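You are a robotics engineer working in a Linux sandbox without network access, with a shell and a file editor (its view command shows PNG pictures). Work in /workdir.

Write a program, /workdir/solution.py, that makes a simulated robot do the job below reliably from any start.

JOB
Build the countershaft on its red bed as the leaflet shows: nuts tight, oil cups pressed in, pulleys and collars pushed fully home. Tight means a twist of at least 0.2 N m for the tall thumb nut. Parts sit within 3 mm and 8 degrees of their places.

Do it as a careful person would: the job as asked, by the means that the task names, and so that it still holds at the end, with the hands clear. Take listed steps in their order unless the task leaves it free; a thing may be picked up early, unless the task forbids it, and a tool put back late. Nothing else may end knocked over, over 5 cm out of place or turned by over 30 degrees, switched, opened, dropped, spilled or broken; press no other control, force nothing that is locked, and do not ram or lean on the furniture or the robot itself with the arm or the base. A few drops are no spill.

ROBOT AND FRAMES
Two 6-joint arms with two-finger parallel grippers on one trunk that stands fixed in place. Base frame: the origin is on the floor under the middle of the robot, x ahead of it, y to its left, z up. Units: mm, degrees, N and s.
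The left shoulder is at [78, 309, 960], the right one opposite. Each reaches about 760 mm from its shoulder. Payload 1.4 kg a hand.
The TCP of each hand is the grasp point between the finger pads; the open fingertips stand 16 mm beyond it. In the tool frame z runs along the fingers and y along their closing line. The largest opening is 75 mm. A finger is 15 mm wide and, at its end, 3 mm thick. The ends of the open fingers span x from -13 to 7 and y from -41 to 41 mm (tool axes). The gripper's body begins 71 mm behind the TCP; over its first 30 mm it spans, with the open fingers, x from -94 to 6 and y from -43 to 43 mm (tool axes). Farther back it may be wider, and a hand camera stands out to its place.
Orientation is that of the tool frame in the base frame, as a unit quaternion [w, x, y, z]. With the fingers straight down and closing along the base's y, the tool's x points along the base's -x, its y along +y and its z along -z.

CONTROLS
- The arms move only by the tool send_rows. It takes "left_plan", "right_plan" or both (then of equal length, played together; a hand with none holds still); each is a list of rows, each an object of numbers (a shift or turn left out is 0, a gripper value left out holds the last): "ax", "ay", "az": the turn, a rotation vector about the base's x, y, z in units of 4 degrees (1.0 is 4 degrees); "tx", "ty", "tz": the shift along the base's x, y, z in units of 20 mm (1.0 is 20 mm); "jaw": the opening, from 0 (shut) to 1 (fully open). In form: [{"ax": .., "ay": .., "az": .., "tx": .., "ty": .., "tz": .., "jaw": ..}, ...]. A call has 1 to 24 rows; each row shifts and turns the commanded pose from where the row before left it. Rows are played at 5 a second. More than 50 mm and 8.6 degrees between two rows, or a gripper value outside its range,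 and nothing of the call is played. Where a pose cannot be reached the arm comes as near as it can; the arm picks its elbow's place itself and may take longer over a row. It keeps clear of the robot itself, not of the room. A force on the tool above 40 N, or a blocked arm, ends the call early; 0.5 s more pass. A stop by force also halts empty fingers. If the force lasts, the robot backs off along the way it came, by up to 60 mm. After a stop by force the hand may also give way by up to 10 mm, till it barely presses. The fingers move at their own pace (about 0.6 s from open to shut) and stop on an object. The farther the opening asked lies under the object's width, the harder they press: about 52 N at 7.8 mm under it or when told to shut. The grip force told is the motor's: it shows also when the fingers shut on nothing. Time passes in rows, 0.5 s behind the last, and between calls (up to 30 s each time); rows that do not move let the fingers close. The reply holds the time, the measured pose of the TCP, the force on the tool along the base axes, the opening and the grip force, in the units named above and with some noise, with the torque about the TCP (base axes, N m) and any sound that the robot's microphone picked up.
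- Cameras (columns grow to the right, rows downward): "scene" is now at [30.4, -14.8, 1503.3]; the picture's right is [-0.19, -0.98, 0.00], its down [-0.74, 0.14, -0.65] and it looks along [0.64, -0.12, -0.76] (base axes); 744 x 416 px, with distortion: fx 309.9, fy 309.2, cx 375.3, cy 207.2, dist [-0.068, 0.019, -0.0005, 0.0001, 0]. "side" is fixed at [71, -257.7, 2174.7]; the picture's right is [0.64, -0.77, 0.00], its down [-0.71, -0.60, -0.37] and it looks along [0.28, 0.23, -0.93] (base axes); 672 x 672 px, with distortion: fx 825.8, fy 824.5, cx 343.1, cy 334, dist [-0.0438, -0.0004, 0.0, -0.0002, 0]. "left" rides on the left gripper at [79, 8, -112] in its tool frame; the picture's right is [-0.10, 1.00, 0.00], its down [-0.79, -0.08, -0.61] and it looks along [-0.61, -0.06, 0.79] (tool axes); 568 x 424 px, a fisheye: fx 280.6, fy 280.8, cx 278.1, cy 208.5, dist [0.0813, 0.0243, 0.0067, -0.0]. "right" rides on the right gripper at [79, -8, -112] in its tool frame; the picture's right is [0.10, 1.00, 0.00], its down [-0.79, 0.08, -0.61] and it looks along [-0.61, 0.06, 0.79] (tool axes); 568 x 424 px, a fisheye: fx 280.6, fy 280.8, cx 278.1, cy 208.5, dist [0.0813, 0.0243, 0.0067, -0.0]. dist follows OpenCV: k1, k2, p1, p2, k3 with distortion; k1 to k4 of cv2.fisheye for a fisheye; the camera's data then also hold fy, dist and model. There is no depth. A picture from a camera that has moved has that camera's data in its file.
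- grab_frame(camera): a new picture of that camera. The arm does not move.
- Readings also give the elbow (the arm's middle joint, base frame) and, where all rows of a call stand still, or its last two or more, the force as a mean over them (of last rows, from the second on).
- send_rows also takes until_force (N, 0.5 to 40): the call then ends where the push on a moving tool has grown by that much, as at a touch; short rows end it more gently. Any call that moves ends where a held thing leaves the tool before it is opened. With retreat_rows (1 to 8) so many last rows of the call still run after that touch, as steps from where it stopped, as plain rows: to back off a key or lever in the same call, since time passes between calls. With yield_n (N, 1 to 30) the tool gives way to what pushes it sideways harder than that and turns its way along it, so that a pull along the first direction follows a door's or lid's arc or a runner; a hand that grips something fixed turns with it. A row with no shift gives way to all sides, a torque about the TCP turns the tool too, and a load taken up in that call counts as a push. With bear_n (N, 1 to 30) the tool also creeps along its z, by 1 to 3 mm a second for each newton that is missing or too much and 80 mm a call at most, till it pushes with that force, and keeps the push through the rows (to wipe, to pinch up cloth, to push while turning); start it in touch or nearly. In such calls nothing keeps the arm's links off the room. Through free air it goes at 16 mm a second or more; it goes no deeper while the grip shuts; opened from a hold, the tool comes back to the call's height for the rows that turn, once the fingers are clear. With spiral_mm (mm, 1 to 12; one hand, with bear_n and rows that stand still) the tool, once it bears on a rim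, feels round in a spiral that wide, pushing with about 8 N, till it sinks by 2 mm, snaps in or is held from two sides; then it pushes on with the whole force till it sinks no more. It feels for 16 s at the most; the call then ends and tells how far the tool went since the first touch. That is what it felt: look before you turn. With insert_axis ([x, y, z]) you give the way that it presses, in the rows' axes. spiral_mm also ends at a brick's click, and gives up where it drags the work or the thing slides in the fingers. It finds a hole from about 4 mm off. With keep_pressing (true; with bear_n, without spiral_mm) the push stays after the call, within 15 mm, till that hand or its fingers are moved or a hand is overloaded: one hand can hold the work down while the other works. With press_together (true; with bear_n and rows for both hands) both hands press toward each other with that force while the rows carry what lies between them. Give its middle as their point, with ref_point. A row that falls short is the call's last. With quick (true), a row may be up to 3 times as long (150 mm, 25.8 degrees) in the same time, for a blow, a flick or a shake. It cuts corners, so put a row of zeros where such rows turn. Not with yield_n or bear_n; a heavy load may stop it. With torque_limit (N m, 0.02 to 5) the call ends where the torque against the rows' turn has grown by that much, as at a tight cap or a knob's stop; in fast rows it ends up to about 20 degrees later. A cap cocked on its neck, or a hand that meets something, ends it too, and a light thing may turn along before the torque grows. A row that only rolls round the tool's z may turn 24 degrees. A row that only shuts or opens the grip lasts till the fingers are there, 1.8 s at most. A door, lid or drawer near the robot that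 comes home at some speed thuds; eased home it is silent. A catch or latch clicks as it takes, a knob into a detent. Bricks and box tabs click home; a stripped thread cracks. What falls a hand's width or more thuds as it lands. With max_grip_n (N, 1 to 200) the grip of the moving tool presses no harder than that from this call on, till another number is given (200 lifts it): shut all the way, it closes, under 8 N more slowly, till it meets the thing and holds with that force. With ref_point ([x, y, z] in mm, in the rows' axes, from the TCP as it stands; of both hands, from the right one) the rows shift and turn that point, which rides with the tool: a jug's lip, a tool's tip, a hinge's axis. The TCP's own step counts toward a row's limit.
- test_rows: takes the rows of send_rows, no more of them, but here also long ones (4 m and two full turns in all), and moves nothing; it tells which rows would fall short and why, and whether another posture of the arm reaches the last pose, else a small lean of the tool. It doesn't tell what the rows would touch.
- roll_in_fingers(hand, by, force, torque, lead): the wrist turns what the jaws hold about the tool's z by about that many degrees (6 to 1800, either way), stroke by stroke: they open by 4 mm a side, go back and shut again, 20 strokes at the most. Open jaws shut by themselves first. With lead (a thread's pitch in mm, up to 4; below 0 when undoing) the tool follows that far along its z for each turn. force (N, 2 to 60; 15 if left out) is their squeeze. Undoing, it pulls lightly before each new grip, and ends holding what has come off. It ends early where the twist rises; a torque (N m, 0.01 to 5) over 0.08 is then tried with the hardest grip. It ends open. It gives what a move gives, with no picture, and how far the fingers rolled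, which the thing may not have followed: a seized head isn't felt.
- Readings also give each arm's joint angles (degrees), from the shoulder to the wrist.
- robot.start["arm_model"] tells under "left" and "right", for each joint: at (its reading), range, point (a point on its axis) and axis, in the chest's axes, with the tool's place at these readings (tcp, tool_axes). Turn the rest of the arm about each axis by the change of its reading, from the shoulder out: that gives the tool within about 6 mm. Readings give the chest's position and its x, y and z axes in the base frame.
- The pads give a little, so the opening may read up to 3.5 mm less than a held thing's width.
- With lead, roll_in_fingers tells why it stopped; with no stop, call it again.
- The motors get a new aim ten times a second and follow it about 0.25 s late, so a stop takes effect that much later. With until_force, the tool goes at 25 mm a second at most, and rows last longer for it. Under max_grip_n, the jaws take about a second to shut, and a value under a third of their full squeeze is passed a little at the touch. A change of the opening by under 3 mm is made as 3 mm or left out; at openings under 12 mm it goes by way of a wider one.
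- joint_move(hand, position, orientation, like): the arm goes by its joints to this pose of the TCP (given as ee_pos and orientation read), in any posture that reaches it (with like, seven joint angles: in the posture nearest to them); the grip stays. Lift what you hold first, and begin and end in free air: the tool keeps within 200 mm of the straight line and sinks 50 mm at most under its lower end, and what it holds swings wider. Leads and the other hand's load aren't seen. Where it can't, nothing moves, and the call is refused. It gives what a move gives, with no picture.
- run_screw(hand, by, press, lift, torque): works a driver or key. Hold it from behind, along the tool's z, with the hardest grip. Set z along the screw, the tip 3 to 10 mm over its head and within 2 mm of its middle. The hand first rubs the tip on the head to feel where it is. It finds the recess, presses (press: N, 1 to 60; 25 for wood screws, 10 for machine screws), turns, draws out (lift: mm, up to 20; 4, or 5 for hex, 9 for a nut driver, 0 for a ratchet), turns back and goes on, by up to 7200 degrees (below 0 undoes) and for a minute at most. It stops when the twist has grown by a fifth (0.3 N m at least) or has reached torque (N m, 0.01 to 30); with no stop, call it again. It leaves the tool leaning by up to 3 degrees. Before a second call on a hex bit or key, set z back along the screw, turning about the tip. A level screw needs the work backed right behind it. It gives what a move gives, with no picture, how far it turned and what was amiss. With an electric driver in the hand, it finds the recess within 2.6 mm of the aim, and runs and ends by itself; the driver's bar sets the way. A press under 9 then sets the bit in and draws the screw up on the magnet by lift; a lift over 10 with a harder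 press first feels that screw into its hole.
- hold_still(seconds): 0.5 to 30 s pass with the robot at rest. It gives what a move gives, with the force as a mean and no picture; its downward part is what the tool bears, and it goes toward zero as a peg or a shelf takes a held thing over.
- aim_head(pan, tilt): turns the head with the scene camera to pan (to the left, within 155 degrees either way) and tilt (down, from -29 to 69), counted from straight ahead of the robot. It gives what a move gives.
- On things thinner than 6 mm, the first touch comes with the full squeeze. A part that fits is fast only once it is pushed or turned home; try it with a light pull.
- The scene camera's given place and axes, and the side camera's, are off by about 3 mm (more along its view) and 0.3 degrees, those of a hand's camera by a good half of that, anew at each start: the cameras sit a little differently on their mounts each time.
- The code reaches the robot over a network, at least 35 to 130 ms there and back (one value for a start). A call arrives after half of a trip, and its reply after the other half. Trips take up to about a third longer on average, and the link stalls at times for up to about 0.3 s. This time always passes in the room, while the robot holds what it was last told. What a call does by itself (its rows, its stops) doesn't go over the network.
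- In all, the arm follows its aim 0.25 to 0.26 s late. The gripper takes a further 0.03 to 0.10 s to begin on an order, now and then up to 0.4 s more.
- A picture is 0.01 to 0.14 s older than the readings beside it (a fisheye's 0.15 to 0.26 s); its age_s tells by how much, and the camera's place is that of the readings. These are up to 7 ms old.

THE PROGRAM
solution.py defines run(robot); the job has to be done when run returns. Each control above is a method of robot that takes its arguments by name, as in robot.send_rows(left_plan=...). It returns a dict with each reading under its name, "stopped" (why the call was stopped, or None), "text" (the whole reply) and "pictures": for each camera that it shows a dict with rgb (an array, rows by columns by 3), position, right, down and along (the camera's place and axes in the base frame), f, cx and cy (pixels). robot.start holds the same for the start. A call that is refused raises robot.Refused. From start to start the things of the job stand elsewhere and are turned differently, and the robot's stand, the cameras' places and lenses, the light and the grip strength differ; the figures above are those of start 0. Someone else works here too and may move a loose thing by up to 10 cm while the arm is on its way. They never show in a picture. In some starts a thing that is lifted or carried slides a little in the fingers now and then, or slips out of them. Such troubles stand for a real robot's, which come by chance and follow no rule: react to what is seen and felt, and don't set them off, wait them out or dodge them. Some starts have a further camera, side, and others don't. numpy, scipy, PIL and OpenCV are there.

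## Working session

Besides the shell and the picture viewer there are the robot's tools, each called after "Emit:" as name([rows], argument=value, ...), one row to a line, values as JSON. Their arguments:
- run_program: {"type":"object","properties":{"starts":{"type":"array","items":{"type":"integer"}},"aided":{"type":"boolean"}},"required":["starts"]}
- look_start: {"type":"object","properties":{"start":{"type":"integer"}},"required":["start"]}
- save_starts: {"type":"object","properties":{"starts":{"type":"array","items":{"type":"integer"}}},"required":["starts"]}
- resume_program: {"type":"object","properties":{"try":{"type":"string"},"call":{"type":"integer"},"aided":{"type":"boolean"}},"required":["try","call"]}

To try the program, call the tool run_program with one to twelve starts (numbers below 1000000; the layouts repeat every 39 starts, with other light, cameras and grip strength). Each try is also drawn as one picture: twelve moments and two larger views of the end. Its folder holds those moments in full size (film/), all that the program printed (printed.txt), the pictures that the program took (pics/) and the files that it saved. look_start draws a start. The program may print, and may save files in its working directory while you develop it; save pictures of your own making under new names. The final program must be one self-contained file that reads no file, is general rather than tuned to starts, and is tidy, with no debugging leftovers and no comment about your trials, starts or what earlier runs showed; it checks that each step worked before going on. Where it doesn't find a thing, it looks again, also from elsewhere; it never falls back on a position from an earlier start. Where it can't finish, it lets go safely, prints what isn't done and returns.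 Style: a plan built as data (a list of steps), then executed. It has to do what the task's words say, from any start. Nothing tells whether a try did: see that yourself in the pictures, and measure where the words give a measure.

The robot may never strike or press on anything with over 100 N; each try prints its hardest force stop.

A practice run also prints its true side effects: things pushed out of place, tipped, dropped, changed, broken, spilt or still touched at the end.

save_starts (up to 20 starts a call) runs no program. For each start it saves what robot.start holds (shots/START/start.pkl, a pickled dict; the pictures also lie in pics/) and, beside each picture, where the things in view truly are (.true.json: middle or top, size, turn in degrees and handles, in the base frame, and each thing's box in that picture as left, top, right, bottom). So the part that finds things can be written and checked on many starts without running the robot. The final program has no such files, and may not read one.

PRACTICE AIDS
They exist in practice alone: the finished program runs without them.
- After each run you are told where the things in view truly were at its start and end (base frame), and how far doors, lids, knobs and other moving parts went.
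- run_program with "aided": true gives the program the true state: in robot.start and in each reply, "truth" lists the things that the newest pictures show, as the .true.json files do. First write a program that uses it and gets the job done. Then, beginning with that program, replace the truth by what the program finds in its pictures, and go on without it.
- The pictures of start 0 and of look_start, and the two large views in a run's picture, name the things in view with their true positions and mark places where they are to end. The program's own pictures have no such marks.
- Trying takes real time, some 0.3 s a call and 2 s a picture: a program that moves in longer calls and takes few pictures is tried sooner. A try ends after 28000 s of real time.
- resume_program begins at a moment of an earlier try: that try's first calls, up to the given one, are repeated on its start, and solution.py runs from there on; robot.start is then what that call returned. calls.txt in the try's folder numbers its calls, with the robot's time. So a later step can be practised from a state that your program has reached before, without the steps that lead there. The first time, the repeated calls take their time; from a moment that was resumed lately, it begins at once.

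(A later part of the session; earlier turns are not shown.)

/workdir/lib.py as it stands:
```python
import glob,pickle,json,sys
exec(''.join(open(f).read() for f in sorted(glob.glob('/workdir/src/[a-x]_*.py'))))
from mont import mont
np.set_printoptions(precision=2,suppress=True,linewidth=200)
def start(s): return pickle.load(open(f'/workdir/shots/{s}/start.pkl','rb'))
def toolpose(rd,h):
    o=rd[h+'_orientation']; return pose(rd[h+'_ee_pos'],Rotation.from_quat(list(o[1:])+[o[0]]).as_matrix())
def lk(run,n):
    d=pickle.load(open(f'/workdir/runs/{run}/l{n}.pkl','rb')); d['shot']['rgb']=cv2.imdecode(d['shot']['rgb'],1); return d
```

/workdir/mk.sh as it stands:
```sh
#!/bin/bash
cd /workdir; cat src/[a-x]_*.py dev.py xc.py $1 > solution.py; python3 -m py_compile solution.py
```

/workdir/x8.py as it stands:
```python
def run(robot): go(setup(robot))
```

```bash
cd /workdir && cat src/i_steps.py src/j_plan.py; cat dev.py xc.py
```

```text
# ---------------------------------------------------------------- the ways to put a part in its place

PITCH, FIRST_TURN = 1.25, 36
FIRM, FIRM_READINGS = .24, 6  # N m: the twist of a tight nut, with the arm's own friction on top


class Seat:
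    """The place of a step's part. It follows the part that it is on."""

    def __init__(self, bench, step):
        self.base, self.step = bench.placed[step.base], step

    def at(self, out=0.):
        return self.base.T @ pose(out * self.step.out) @ self.step.at

    @property
    def way(self):
        return -self.base.T[:3, :3] @ self.step.out

    def offset(self, T):
        """How far out of the seat a pose is, and its shift across the way in."""
        miss = T[:3, 3] - self.at()[:3, 3]
        return -miss @ self.way, miss - (miss @ self.way) * self.way

    def moves(self):
        """Where else the hand has to bring the part, from where it lets go of it."""
        end = self.at(self.step.rest)
        return [T @ inv(end) for T in (self.at(self.step.rim + 20), end @ turn(z=-FIRST_TURN * (self.step.kind == 'nut')))]


def gauge(bench, seat, expected=0., right=lambda T: True):
    """Looks at a part that was put on its seat, and tells how far out of it it stands. If it is not clearly seen or
    does not seem right, it is looked at from elsewhere too."""
    thing, arm, point = bench.placed[seat.step.name], bench.busy, seat.at(expected)[:3, 3]
    close = bool(arm) and norm(arm.tool[:3, 3] - point) < 75 and arm.opening > 15
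    sightings = []
    for view in (None, (160, 25, 0), (170, 35, -35))[not close:]:
        picture = survey(bench, point, *view) if view else bench.look(arm)
        guesses = [Thing(thing.kind, seat.at(out) @ turn(y=lean)) for out in (expected, *np.arange(0, seat.step.rim + 2))
                   for lean in (0, -8, 8, -16, 16)[:5 if thing.kind == 'shell' else 1]]
        for guess in guesses:
            guess.loosen((.4, .8, .6, 1, 2, 1), guess.T)
        blockers = bench.blockers(picture, thing)
        there, other = refine(guesses[0], [(picture, blockers)]), seek(picture, guesses, np.zeros((1, 6)), blockers)[0]
        sightings.append(other if other.match > there.match + .03 else there)
        print('  gauge', thing.kind, round(there.match, 2), round(other.match, 2), untwist(inv(seat.at()) @ sightings[-1].T))  #D
        if sightings[-1].match > .5 and right(sightings[-1].T):
            sightings = sightings[-1:]
            break
    best = max(sightings, key=lambda t: t.match)
    if best.match < .42:
        bench.lose(thing)
        raise Trouble(f'the {thing.kind} is not in its place')
    thing.T = best.T
    thing.loosen(.1)
    return seat.offset(thing.T)[0]


def lay(bench, arm, seat):
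    """Lowers a shell, the shaft or a cap into its seat. An upper shell comes down clear of the shaft's shoulder."""
    outward = np.sign(seat.step.at[1, 3]) * seat.base.T[:3, 1] * (seat.step.at[2, 2] < 0)
    peck(bench, arm, seat, 1.5 * outward)
    if outward.any():
        arm.send([arm.eased] * 3)
        nudge(arm, seat.at()[:3, 3], -outward)
    out = seat.offset(arm.carried)[0]
    if out > 2:
        arm.move(shift(z=-out) @ arm.tool, pace=6, free=False)
    arm.press(-6 * UP, arm.carried[:3, 3], start=arm.eased)
    print('  laid', untwist(inv(seat.at()) @ arm.carried))  #D
    let_go(bench, arm)
    withdraw(arm)


def check_seated(bench, seat):
    def seated(T):
        miss = gap(seat.at(), T)
        return norm(miss[:3]) < 2.2 and norm(miss[3:]) < 10

    thing = bench.placed[seat.step.name]
    gauge(bench, seat, right=seated)
    if not seated(thing.T):
        bench.unseat(thing)
        raise Trouble(f'the {thing.kind} is not seated')


def swing(arm, centre, hold, first, last, opening=None):
    """Sets the fingers, and takes the hand round the upright axis of a pose, from one angle to another."""
    angles = np.linspace(first, last, 2 + int(abs(first - last) / 7.6))
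    orders = arm.lead(arm.trace(centre @ turn(z=a) @ hold for a in angles))
    arm.send([arm.eased] * 2 * (opening is not None) + orders, [None, opening])


def straddle(arm, goal, fix):
    """Comes down round a nut's head, anew if the arm stops too far off. Corrects the aim's fix; gives the height missed."""
    for attempt in range(8):
        if attempt:
            arm.move(shift(z=12) @ goal, pace=12, free=False)
        arm.move(pose(fix) @ goal, pace=6, free=False)
        miss = gap(goal, arm.tool)[:3]
        print('    straddle', miss, fix)  #D
        fix -= .4 * miss.clip(-5, 5)
        if np.abs(miss).max() < 2.5 + .2 * attempt:
            return miss[2]
    raise Trouble('the fingers do not come round the nut')


def start_thread(bench, arm, seat):
    """Sets a nut on its stud and gives it a first turn."""
    peck(bench, arm, seat)
    arm.load, end = -4., seat.at(seat.step.rest)
    arm.move(*(end @ turn(z=-a) @ inv(arm.grip) for a in np.linspace(0, FIRST_TURN, 5)[1:]), pace=45, free=False)
    let_go(bench, arm)
    bench.placed[seat.step.name].T = seat.at(seat.step.rest - .3)
    withdraw(arm)


def widest_sweep(bench, seat):
    """The hand and the hold on a nut's head that can swing farthest round it, and the ends of that swing."""
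    angles, sweeps = np.arange(-120, 121, 6), []
    for arm, tilt in itertools.product(bench.arms.values(), range(20, 63, 3)):
        hold = pinch((3, 0, 17.3 + tilt / 8), aim(tilt))
        scores = rate(bench, arm, seat.at() @ about('z', angles) @ hold, 36, 1.5, [shift(z=30)], bench.placed[seat.step.name])
        runs, count = ndimage.label(scores > -2.5)
        for run in range(1, count + 1):
            low, high = angles[runs == run][[0, -1]]
            middle, half = (low + high) / 2, min((high - low) / 2, 60)
            if half >= 12:
                sweeps.append((2 * half - tilt + 25 * (arm is bench.busy), arm, hold, middle + half, middle - half))
    if not sweeps:
        raise Trouble('there is no room to turn the nut')
    return max(sweeps, key=lambda sweep: sweep[0])[1:]


def tighten(bench, seat):
    """Turns a nut down stroke by stroke, and on until it resists so that it slips in the hardest grip."""
    nut, rest = bench.placed[seat.step.name], seat.step.rest
    arm, hold, first, last = widest_sweep(bench, seat)
    print('  sweep', arm.hand, np.degrees(np.arccos(-hold[2, 2])).round(), first, last)  #D
    out, lead, fix, firm = seat.offset(nut.T)[0], PITCH * (first - last) / 360, np.zeros(3), 0
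    travel(bench, arm, seat.at(out + 12) @ turn(z=first) @ hold, 36)
    for _ in range(16 + int(2 / lead)):
        out = gauge(bench, seat, out)
        if out > rest + 2.5:
            bench.unseat(nut)
            raise Trouble('the nut is not on its stud')
        strokes = int(min(out - .3, 2) / lead)
        for _ in range(max(strokes, 1)):
            level = max(out - 2, 0)
            level += straddle(arm, seat.at(level) @ turn(z=first) @ hold, fix)
            arm.load = -2. * (out > rest - 1.5)
            for a, b in itertools.pairwise(np.linspace(first, last, 2 + int((first - last) / 18) * (strokes < 1))):
                swing(arm, seat.at(level), hold, a, b, 0 if a == first else None)
                firm += strokes < 1 and arm.reply[arm.hand + '_torque'][2] > FIRM
                print('   twist', arm.reply[arm.hand + '_torque'], arm.opening)  #D
            out, arm.load = max(out - lead, 0), 0.
            swing(arm, seat.at(level + 12), hold, last, first, 36)
        nut.T = seat.at(out)
        if firm >= FIRM_READINGS:
            break
    withdraw(arm)
    if gauge(bench, seat) > 1 or firm < FIRM_READINGS:
        raise Trouble('the nut is not tight')


def pokes(kind):
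    """The opening, and poses in a part's frame with their costs, that put the fingertips on its outer face."""
    radius, face, top = SHAPES[kind].corners.max(0)
    if kind == 'oil cup':
        return 0, [(tilt / 10, shift(z=top) @ aim(tilt, yaw) @ shift(-6.5, 0, -TIP)) for tilt, yaw in grid(range(10, 61, 5), range(-60, 61, 15))]
    leans = [(lean, 180, 6.5) for lean in (10, 20, 30, 40)] + [(lean, 0, -6.5) for lean in (50, 60)]
    return min(radius + 7.5, 30), [(abs(round_) / 20 + (lean == 10), shift(y=face) @ turn(y=round_) @ aim(lean, -90, roll) @ shift(-edge, 0, -TIP))
                                   for round_ in range(-90, 91, 10) for lean, roll, edge in leans]


def push(bench, seat, out, force):
    """Pushes a part home with the fingertips."""
    thing, way, arms = bench.placed[seat.step.name], seat.way, list(bench.arms.values())
    opening, options = pokes(thing.kind)
    costs, poses = map(np.array, zip(*options))
    scores = np.array([rate(bench, arm, seat.at() @ poses, opening, 1, [pose(-(out + 10) * way)], thing) - costs for arm in arms])
    if scores.max() == NEVER:
        raise Trouble(f'no hand can push the {thing.kind}')
    arm, poke = arms[scores.max(1).argmax()], poses[scores.max(0).argmax()]
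    print('  push', arm.hand, scores.max().round(1), (seat.at() @ poke)[:3, :3].T.ravel(), out)  #D
    travel(bench, arm, seat.at(out + 10) @ poke @ shift(z=-30), opening)
    bench.look(arm)
    arm.move(seat.at(out + 10) @ poke, pace=12, free=False)
    arm.reach(seat.at(out + 4) @ poke, (0, 0, TIP), upright=1.5)
    arm.move(seat.at() @ poke, pace=8, free=False)
    arm.press(force * way, apply(arm.tool, (0, 0, TIP)))
    print('  pushed', untwist(inv(seat.at()) @ arm.tool @ inv(poke)), arm.reply[arm.hand + '_force'])  #D
    arm.send([(arm.order + arm.q) / 2, arm.q])
    thing.T, clear = seat.at(), pose(-8 * way) @ arm.tool
    arm.move(clear, clear @ shift(z=-30), pace=12, free=False)
    survey(bench, thing.middle, 160, 25, arm=arm)


def set_cup(bench, arm, seat):
    """Sets an oil cup in its hole and presses till it snaps in."""
    peck(bench, arm, seat, force=2)
    start, snaps = arm.eased, bench.snaps
    for force in (10, 15, 20, 25, 29):
        if bench.snaps == snaps:
            arm.press(-force * UP, arm.carried[:3, 3], (.85, 1, 1, 1), start)
            print('  press', force, untwist(inv(seat.at()) @ arm.carried), arm.reply[arm.hand + '_force'])  #D
    arm.send([(arm.order + arm.q) / 2, arm.q])
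    arm.held.snapped = bench.snaps > snaps
    let_go(bench, arm)
    withdraw(arm)


def check_cup(bench, seat):
    """Presses on the cup's lid unless it was heard to snap in and is seen to be down."""
    cup, out = bench.placed[seat.step.name], gauge(bench, seat)
    for force in (25, 30):
        if out > 1.5 or not cup.snapped:
            snaps = bench.snaps
            push(bench, seat, max(out, 0), force)
            cup.snapped, out = cup.snapped or bench.snaps > snaps, gauge(bench, seat)
    if out > 1.5:
        raise Trouble('the oil cup is not pressed in')


def slide_on(bench, arm, seat):
    """Threads a ring on the shaft and slides it in as far as the fingers have room."""
    peck(bench, arm, seat, depth=5.2)
    points, berth = hand_points(arm.opening + 7)
    poses = np.array([seat.at(out) @ inv(arm.grip) for out in np.arange(seat.offset(arm.carried)[0], -9, -.5).clip(0)])
    count = np.cumprod(((bench.distance(apply(poses, points)) - berth).min(1) > 1) & (arm.body.ease(poses) > NEVER)).sum()
    if count > 2:
        arm.move(poses[count - 1], pace=8, free=False)
    safe = seat.step.rim - arm.held.shape.corners[:, 1].max() - 4
    for force in (5, 10):
        if seat.offset(arm.carried)[0] > safe:
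            arm.press(force * seat.way, arm.carried[:3, 3])
    print('  slid', count / 2, untwist(inv(seat.at(seat.step.rim)) @ arm.carried), arm.order - arm.q)  #D
    if seat.offset(arm.carried)[0] > safe:
        bench.unseat(arm.held)
        arm.move(seat.at(seat.step.rim + 12) @ inv(arm.grip), pace=8, free=False)
        raise Trouble(f'the {arm.held.kind} sticks on the end of the shaft')
    let_go(bench, arm, 7)
    withdraw(arm)


def push_home(bench, seat):
    """Pushes a ring till it is seen to be home. The shaft gives way by its end play."""
    out = gauge(bench, seat, seat.offset(bench.placed[seat.step.name].T)[0])
    for force in (10, 16, 22):
        seat.base.loosen((.1, 1, .1, .05, 0, .05), seat.base.T)
        push(bench, seat, max(out, 0), force)
        out = gauge(bench, seat)
        seat.base.loosen(.1)
        if out < 1.2:
            return
    raise Trouble(f'the {seat.step.kind} is not home')


# ---------------------------------------------------------------- the plan

# A part's seat is the pose `at` in the frame of its base. It comes in from the side `out`, meets the seat's rim
# at `rim`, and the hand has to bring it as near as `rest`. `put` does that; `finish` does the rest and checks it.
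Step = collections.namedtuple('Step', 'name kind base at out rim rest put finish')
STACKS = {'left': ('spacer', 'vee pulley', 'collar'), 'right': ('flanged pulley', 'collar')}
TRIES = 8


def bearing_steps(name, kind, rim, axes=LEVEL):
    return [Step(f'{side} {name}', kind, 'bed', shift(0, s * PEDESTAL, AXIS) @ axes, UP, rim, 0, lay, check_seated)
            for side, s in SIDES.items()]


def nut_step(side, row, x):
    at = shift(x, SIDES[side] * PEDESTAL, AXIS + EAR)
    return Step(f'{side} {row} nut', 'nut', 'bed', at, UP, STUD_TOP - AXIS - EAR, 7.4, start_thread, tighten)


def cup_step(side):
    return Step(f'{side} oil cup', 'oil cup', f'{side} cap', shift(z=CAP_TOP - 7), UP, 7, 0, set_cup, check_cup)


def ring_step(side, kind):
    widths = [round(np.ptp(SHAPES[k].corners[:, 1]) + .3) for k in STACKS[side][:STACKS[side].index(kind) + 1]]
    at = turn(z=90 - 90 * SIDES[side]) @ shift(y=SHOULDER + sum(widths) - widths[-1] / 2)
    rim = SHAFT_END - SHOULDER - sum(widths[:-1])
    return Step(f'{side} {kind}', kind, 'shaft', at, at[:3, 1], rim, rim - 8, slide_on, push_home)


PLAN = [
    *bearing_steps('lower shell', 'shell', 10.2),
    Step('shaft', 'shaft', 'bed', shift(z=AXIS - .6), UP, 7, 0, lay, check_seated),
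    *bearing_steps('upper shell', 'shell', 6.3, turn(y=180)),
    *bearing_steps('cap', 'cap', STUD_TOP - AXIS),
    *(nut_step(side, row, x) for side in SIDES for row, x in (('rear', STUD), ('front', -STUD))),
    *(cup_step(side) for side in SIDES),
    ring_step('left', 'spacer'),
    ring_step('left', 'vee pulley'),
    ring_step('right', 'flanged pulley'),
    ring_step('left', 'collar'),
    ring_step('right', 'collar'),
]


def perform(bench, step, whim):
    seat = Seat(bench, step)
    for _ in range(5):
        if step.name not in bench.placed:
            if bench.doubtful is not None or not any(t.kind == step.kind for t in bench.loose()):
                search(bench)
            route = choose_route(bench, seat, whim)
            print('==', step.name, route.arm.hand, 'score %.1f' % route.score, route.thing.middle, 'z', (route.start @ route.hold.T)[:3, 2], (seat.at() @ route.hold.T)[:3, 2], 'stop', None if route.stop is None else route.stop[:3, 3], 'c', bench.robot.n, 't', bench.robot.clock)  #D
            take(bench, route)
            if route.stop is None:
                step.put(bench, route.arm, seat)
            else:
                set_down(bench, route.arm, route.stop)
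    if step.name not in bench.placed:
        raise Trouble(f'the {step.kind} does not come to lie so that it can be fitted')
    step.finish(bench, seat)


def clear_hand(bench):
    """Gets the hand that is at work empty and clear. A part on its way goes back, or else to a free spot."""
    arm = bench.busy
    if arm.held and arm.emptied:
        arm.held.T = arm.carried
        bench.lose(arm.held)
        arm.held = None
    if arm.held is None:
        arm.load = 0.
        arm.jaws(arm.opening + 10)
    elif arm.held in bench.placed.values():
        let_go(bench, arm)
    else:
        arm.held.T = arm.carried
        back = rate(bench, arm, arm.source[None] @ inv(arm.grip), arm.opening + TIGHT, 0)[0] > NEVER
        return set_down(bench, arm, arm.source if back else resting_place(bench, arm, arm.held, Hold(0, arm.opening, inv(arm.grip))))
    withdraw(arm)


def persist(bench, name, action):
    """Does an action, and after a trouble clears the hand, checks the furniture and tries anew."""
    for attempt in range(TRIES):
        try:
            if attempt and bench.busy:
                clear_hand(bench)
            if attempt:
                follow_furniture(bench)
            action(attempt)
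            return True
        except (Trouble, bench.robot.Refused) as trouble:
            print(f'{name}: {trouble}')
            dev_trouble(bench, name, trouble)  #D
    return False


def leave(bench):
    if bench.busy and (bench.busy.held or bench.busy.opening < OPEN / 2):
        clear_hand(bench)
    park(bench)


def run(robot):
    bench, todo = Bench(robot), list(PLAN)
    if persist(bench, 'taking stock', lambda attempt: take_stock(bench)):
        while todo and persist(bench, todo[0].name, lambda attempt: perform(bench, todo[0], attempt)):
            todo.pop(0)
    persist(bench, 'clearing the hands', lambda attempt: leave(bench))
    print('Not done: ' + ', '.join(step.name for step in todo) if todo else 'The countershaft is built.')


# ------------- DEV ONLY
import pickle, time
TILT = False; T0 = time.time()
np.set_printoptions(precision=2, suppress=True, linewidth=200)
_print = print; _log = open('log.txt', 'w', buffering=1)
def print(*a): _print(*a, file=_log)
class Counted:
    def __init__(s, robot, n=0): s.r, s.start, s.Refused, s.n, s.pics = robot, robot.start, robot.Refused, n, 0
    def __getattr__(s, k):
        def call(**kw):
            s.n += 1; r = getattr(s.r, k)(**kw); s.last = r
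            odd = [l for l in r['text'].split('\n') if l and not l.startswith(('left_', 'right_', 'chest', 'head', 'clock', 'left joints', 'right joints', 'truth'))]
            if odd and k != 'grab_frame': print('   !', k, [l[:300] for l in odd])
            s.truth = r.get('truth', None) or s.__dict__.get('truth'); s.clock = r.get('clock', s.__dict__.get('clock'))
            return r
        return call
def overlay(picture, things, name):
    im = cv2.resize(picture.rgb[:290 if picture.fisheye else None, :, ::-1].astype(np.uint8), None, fx=3, fy=3, interpolation=cv2.INTER_CUBIC)
    solids = [picture.solid(t) for t in things]
    for k, (s, M) in enumerate(solids):
        if norm(apply(M, s.centre)) - s.radius > 330: continue
        p = picture.outline(s, M, [o for o in solids[:k] + solids[k + 1:] if norm(o[1][:3, 3] - M[:3, 3]) < o[0].radius + s.radius + 30], 4)[0]
        if len(p):
            for u, v in picture.project(p): cv2.circle(im, (int((u + .5) * 48 - 8), int((v + .5) * 48 - 8)), 10, (255, 255, 0), -1, cv2.LINE_AA, 4)
    cv2.imwrite(name, im[::-1, ::-1], [cv2.IMWRITE_JPEG_QUALITY, 85])
def truths(r):
    tr = r.get('truth') or []; return tr['things'] if isinstance(tr, dict) else tr
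_glance, _check = Bench.glance, Bench.check_grip
def glance(self, arm):
    T0 = arm.tool
    pre = dict(things=[(t.kind, t.T, t.slack, t.pivot) for t in self.things], held=arm.held and (arm.held.kind, arm.grip), tool=arm.tool, mount=arm.mount, q=arm.q, order=arm.order, pull=arm.pull, opening=arm.opening, hand=arm.hand, load=arm.load, call=self.robot.n + 1, reply={k: v for k, v in arm.reply.items() if k not in ('pictures', 'truth', 'text')})
    picture, bare = _glance(self, arm); self.robot.pics += 1
    shot = dict(self.robot.last['pictures'][arm.hand]); shot['rgb'] = cv2.imencode('.png', shot['rgb'])[1]; tr = truths(self.robot.last)
    pickle.dump(dict(pre, shot=shot, after=arm.tool, match=picture.match, truth=tr), open(f'l{self.robot.pics}.pkl', 'wb'))
    print(f'  look {self.robot.pics} c{self.robot.n} {arm.hand[0]} m{picture.match:.2f} d', gap(T0, arm.tool).round(1), 'p %.1f' % arm.pull[0])
    if TILT and tr: print('      tilts', [(round(x['centre'][1]), round(x['centre'][2]), x['tilt']) for x in tr if 'shell' in x['name'] and x['centre'][2] > 785])
    if not arm.held: overlay(picture, self.things, f'o{self.robot.pics}.jpg')
    return picture, bare
def check_grip(self, arm, picture, slack):
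    g0 = arm.carried; _check(self, arm, picture, slack); tr = truths(self.robot.last); t = arm.held; o = ''
    if tr:
        bed = [x for x in tr if 'bed' in x['name']]; off = np.array(bed[0]['centre']) - self.placed['bed'].middle if bed else self.__dict__.get('off', 0); self.off = off
        x = min(tr, key=lambda x: norm(x['centre'] - t.middle - off)); o = 'true-est', (x['centre'] - t.middle - off).round(1), x['tilt']
    print('    held %.2f' % t.match, gap(g0, arm.carried).round(1), *o)
    overlay(picture, self.things + [t], f'o{self.robot.pics}.jpg')
Bench.glance, Bench.check_grip = glance, check_grip
def dev_trouble(b, name, e):
    _print('TROUBLE', name, 'c', b.robot.n, 'look', b.robot.pics, str(e)[:90]); checkpoint(b, 't%d' % b.robot.n)
def checkpoint(b, name):
    r = b.robot; st = {k: v for k, v in b.__dict__.items() if k != 'robot'}
    def plain(o, memo):
        if isinstance(o, (Thing, Arm, Chain)):
            if id(o) not in memo:
                memo[id(o)] = d = {'__c': type(o).__name__}
                d.update({k: plain(v, memo) for k, v in o.__dict__.items() if k not in ('robot', 'shape', 'reply')})
            return memo[id(o)]
        if isinstance(o, dict): return {k: plain(v, memo) for k, v in o.items()}
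        if type(o) in (list, tuple): return type(o)(plain(v, memo) for v in o)
        return o
    pickle.dump((r.n, r.pics, plain(st, {})), open(name + '.ck', 'wb')); print('CHECKPOINT', name, 'call', r.n, 'clock', r.clock, 'real', round(time.time() - T0))
def restore(robot, path):
    n, pics, st = pickle.load(open(path, 'rb')); r = Counted(robot, n); r.pics = pics; memo = {}
    def back(o):
        if isinstance(o, dict) and '__c' in o:
            if id(o) not in memo:
                memo[id(o)] = x = object.__new__(globals()[o['__c']])
                x.__dict__.update({k: back(v) for k, v in o.items() if k != '__c'})
                if o['__c'] == 'Thing': x.shape = SHAPES[x.kind]
                if o['__c'] == 'Arm': x.robot = r
            return memo[id(o)]
        if isinstance(o, dict): return {k: back(v) for k, v in o.items()}
        if isinstance(o, (list, tuple)): return type(o)(back(v) for v in o)
        return o
    b = object.__new__(Bench); b.__dict__.update(back(st)); b.robot = r
    return b
def resync(b):
    for a in b.arms.values(): a.note(b.robot.start); a.jump(a.chain.at(a.q+a.lag.mean(0)))
def report(b):
    r=truths(b.robot.grab_frame(camera='scene'))
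    bed=[x for x in r if 'bed' in x['name']]
    if bed:
        B=inv(shift(*bed[0]['centre'][:2],740)@turn(z=bed[0]['yaw']+90))
        for x in r: print('  T',x['name'],apply(B,x['centre']).round(1),x['yaw']-bed[0]['yaw'],x['tilt'])
def go(b,first=0,last=None):
    for k,step in list(enumerate(PLAN))[first:last]:
        if not persist(b,step.name,lambda attempt: perform(b,step,attempt)): _print('GAVE UP',step.name); break
        checkpoint(b,'s%d'%k)
    persist(b,'clear',lambda attempt: leave(b)); report(b); _print('end: real',round(time.time()-T0),'cpu',round(time.process_time()),'calls',b.robot.n,'pics',b.robot.pics,'MB',__import__('resource').getrusage(0).ru_maxrss//1000)
def setup(robot):
    b=Bench(Counted(robot))
    if not persist(b,'stock',lambda attempt: take_stock(b)): return
    print('missing',missing(b)); checkpoint(b,'stock'); return b
```

```bash
cd /workdir && cat plancheck.py off.py && export OMP_NUM_THREADS=1 && (time python3 plancheck.py 0 1 5 18 25 30) 2>&1 | cut -c1-160 | tail -130
```

```text
from off import *
import time,builtins
def scene(n):
    b=Bench(Fake(n)); b.robot.clock=0; x,y,w=BEDS[n]
    bed=b.placed['bed']=Thing('bed',shift(x,y,740)@turn(z=w),STILL)
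    t=[t for t in truth_of(n) if 'stepped' in t['name']][0]; S=lambda z:shift(*t['centre'][:2],z)@turn(z=t['yaw']+90)
    b.things=[bed,Thing('shaft',S(773.9),STILL),Thing('rest',S(740),STILL),Thing('tray',shift(570,280,740),STILL),Thing('tray',shift(570,-220,740),STILL)]
    for k,*p in TRAYL:
        kind=k.replace('lower ','').replace('upper ',''); T=shift(*p)@turn(y=180*('upper' in k)); b.things.append(Thing(kind,T,STILL))
        h=KINDS[kind].kit['upper' in k][2]
        if h: b.holders.append(Thing(h,shift(*p[:2],751.5)))
    return b
def tilt(T): return np.degrees(np.arccos(np.clip(-T[2,2],-1,1)))
def place(b,step,r):
    r.thing.T=Seat(b,step).at(); b.placed[step.name]=r.thing; b.busy=r.arm
if __name__=='__main__':
  for n in [int(x) for x in sys.argv[1:]] or [0,1,5,18,22,25]:
    b=scene(n); out=[]; t0=time.time()
    for step in PLAN:
        seat=Seat(b,step)
        for _ in range(3):
            r=choose_route(b,seat,0); E=seat.at()@r.hold.T; P=r.start@r.hold.T
            o='%s %s%s %.0f t%d/%d%s'%(step.kind[:3],r.arm.hand[0],'*' if (r.thing.middle[1]-30)*r.arm.side<-60 else '',r.score,tilt(P),tilt(E),'^' if E[2,0]>.1 else '')
            if r.stop is None: break
            out.append(o+' STOP %s'%r.stop[:3,3].round()); r.thing.T=r.stop
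        place(b,step,r)
        if step.kind=='nut': a,h,f,l=widest_sweep(b,seat); o+=' sw%s%d/%d'%(a.hand[0],tilt(h),f-l)
        if step.put in (slide_on,set_cup):
            op,pk=pokes(step.kind); c,p=map(np.array,zip(*pk)); o+=' pk%.1f'%max((rate(b,a,seat.at()@p,op,1,[pose(-20*seat.way)],r.thing)-c).max() for a in b.arms.values())
        out.append(o)
    print(n,BEDS[n],'%.0fs'%(time.time()-t0),' | '.join(out))
from lib import *
class Fake:
    def __init__(s,n): s.start=start(n); s.n=0
def truth_of(n):
    d=json.load(open(f'/workdir/shots/{n}/pics/000_scene.true.json')); return d['things'] if isinstance(d,dict) else d
BEDS=np.load('/workdir/beds.npy')
TRAYL=[]
for y, s in ((212, 1), (-152, -1)):
    TRAYL += [('lower shell', 465, y, 773.9), ('upper shell', 530, y, 752), ('cap', 615, y, 752), ('nut', 465, y + 68 * s, 752), ('nut', 530, y + 68 * s, 752), ('oil cup', 615, y + 68 * s, 754)]
TRAYL += [('spacer', 464.5, 348, 765.2), ('vee pulley', 550.6, 348, 781), ('collar', 635.5, 348, 766.4), ('flanged pulley', 499.2, -288, 778.8), ('collar', 600.3, -288, 766.4)]
def pic(run,n):
    d=lk(run,n); p=Picture(d['shot'],281); p.T=rigid(d['after']@d['mount']); p.free[277:]=False; p.match=d['match']
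    z, front, thickness, back = FINGER.T
    sections = [np.array([np.c_[x, side * (d['opening'] / 2 + t), z] for x in (front, back) for t in (0 * z, thickness)]) for side in (-1, 1)]
    fingers = p.cover([apply(inv(d['mount']), s[:, k:k + 2].reshape(-1, 3)) for s in sections for k in range(len(z) - 1)])
    return p.without(ndimage.maximum_filter(fingers, 7)),p,d
class FR:
    def __init__(s): s.start=None; s.Refused=Exception
def ck(path):
    src=open('/workdir/dev.py').read(); g=dict(globals()); exec(src[src.index('class Counted'):src.index('def overlay')]+src[src.index('def restore'):],g)
    return g['restore'](FR(),path)
0 [587.   4.  -2.] 6s she l -4 t29/29 | she r -4 t33/33 | sha l -4 t17/33 | she l -4 t30/30 | she r -4 t30/30 | cap l -4 t33/33 | cap r -10 t51/51 | nut l -5 t4
1 [637.  26.  21.] 4s she l -6 t42/42 | she r -7 t48/48 | sha r -5 t24/42 | she l -6 t42/42 | she r -7 t45/45 | cap l -6 t42/42 | cap r -7 t45/45 | nut l -6 t45
5 [632.  40. -29.] 6s she l -6 t42/42 | she l* -11 t48/48 | sha r -7 t31/56 | she l -6 t42/42 | she r -13 t54/54 | cap l -6 t42/42 | cap r -19 t27/27 STOP [461.
18 [640.  45. -32.] 6s she l -7 t45/45 | she l* -12 t48/48 | sha l -7 t10/40 | she l -7 t42/42 | she l* -16 t54/54 | cap l -7 t42/42 | cap r -19 t27/27 STOP [45
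25 [630.  35.  29.] 5s she l -6 t42/42 | she r -7 t48/48 | sha r -5 t17/42 | she l -6 t42/42 | she r -7 t45/45 | cap l -7 t45/45 | cap r -7 t48/48 | nut l -5 t4
30 [594.  62.   7.] 8s she l -4 t27/27 | she r -6 t42/42 | sha l -4 t17/24 | she l -4 t27/27 | she r -6 t39/39 | cap r -10 t51/51 | cap l -27 t24/24 STOP [455. 

real	0m36.239s
user	0m35.944s
sys	0m0.244s
```

```bash
cd /workdir && ./mk.sh x8.py && df -h . | tail -1 && du -sh runs
```

```text
/dev/vda        252G  4.0G   78G   5% /
2.3G	runs
```

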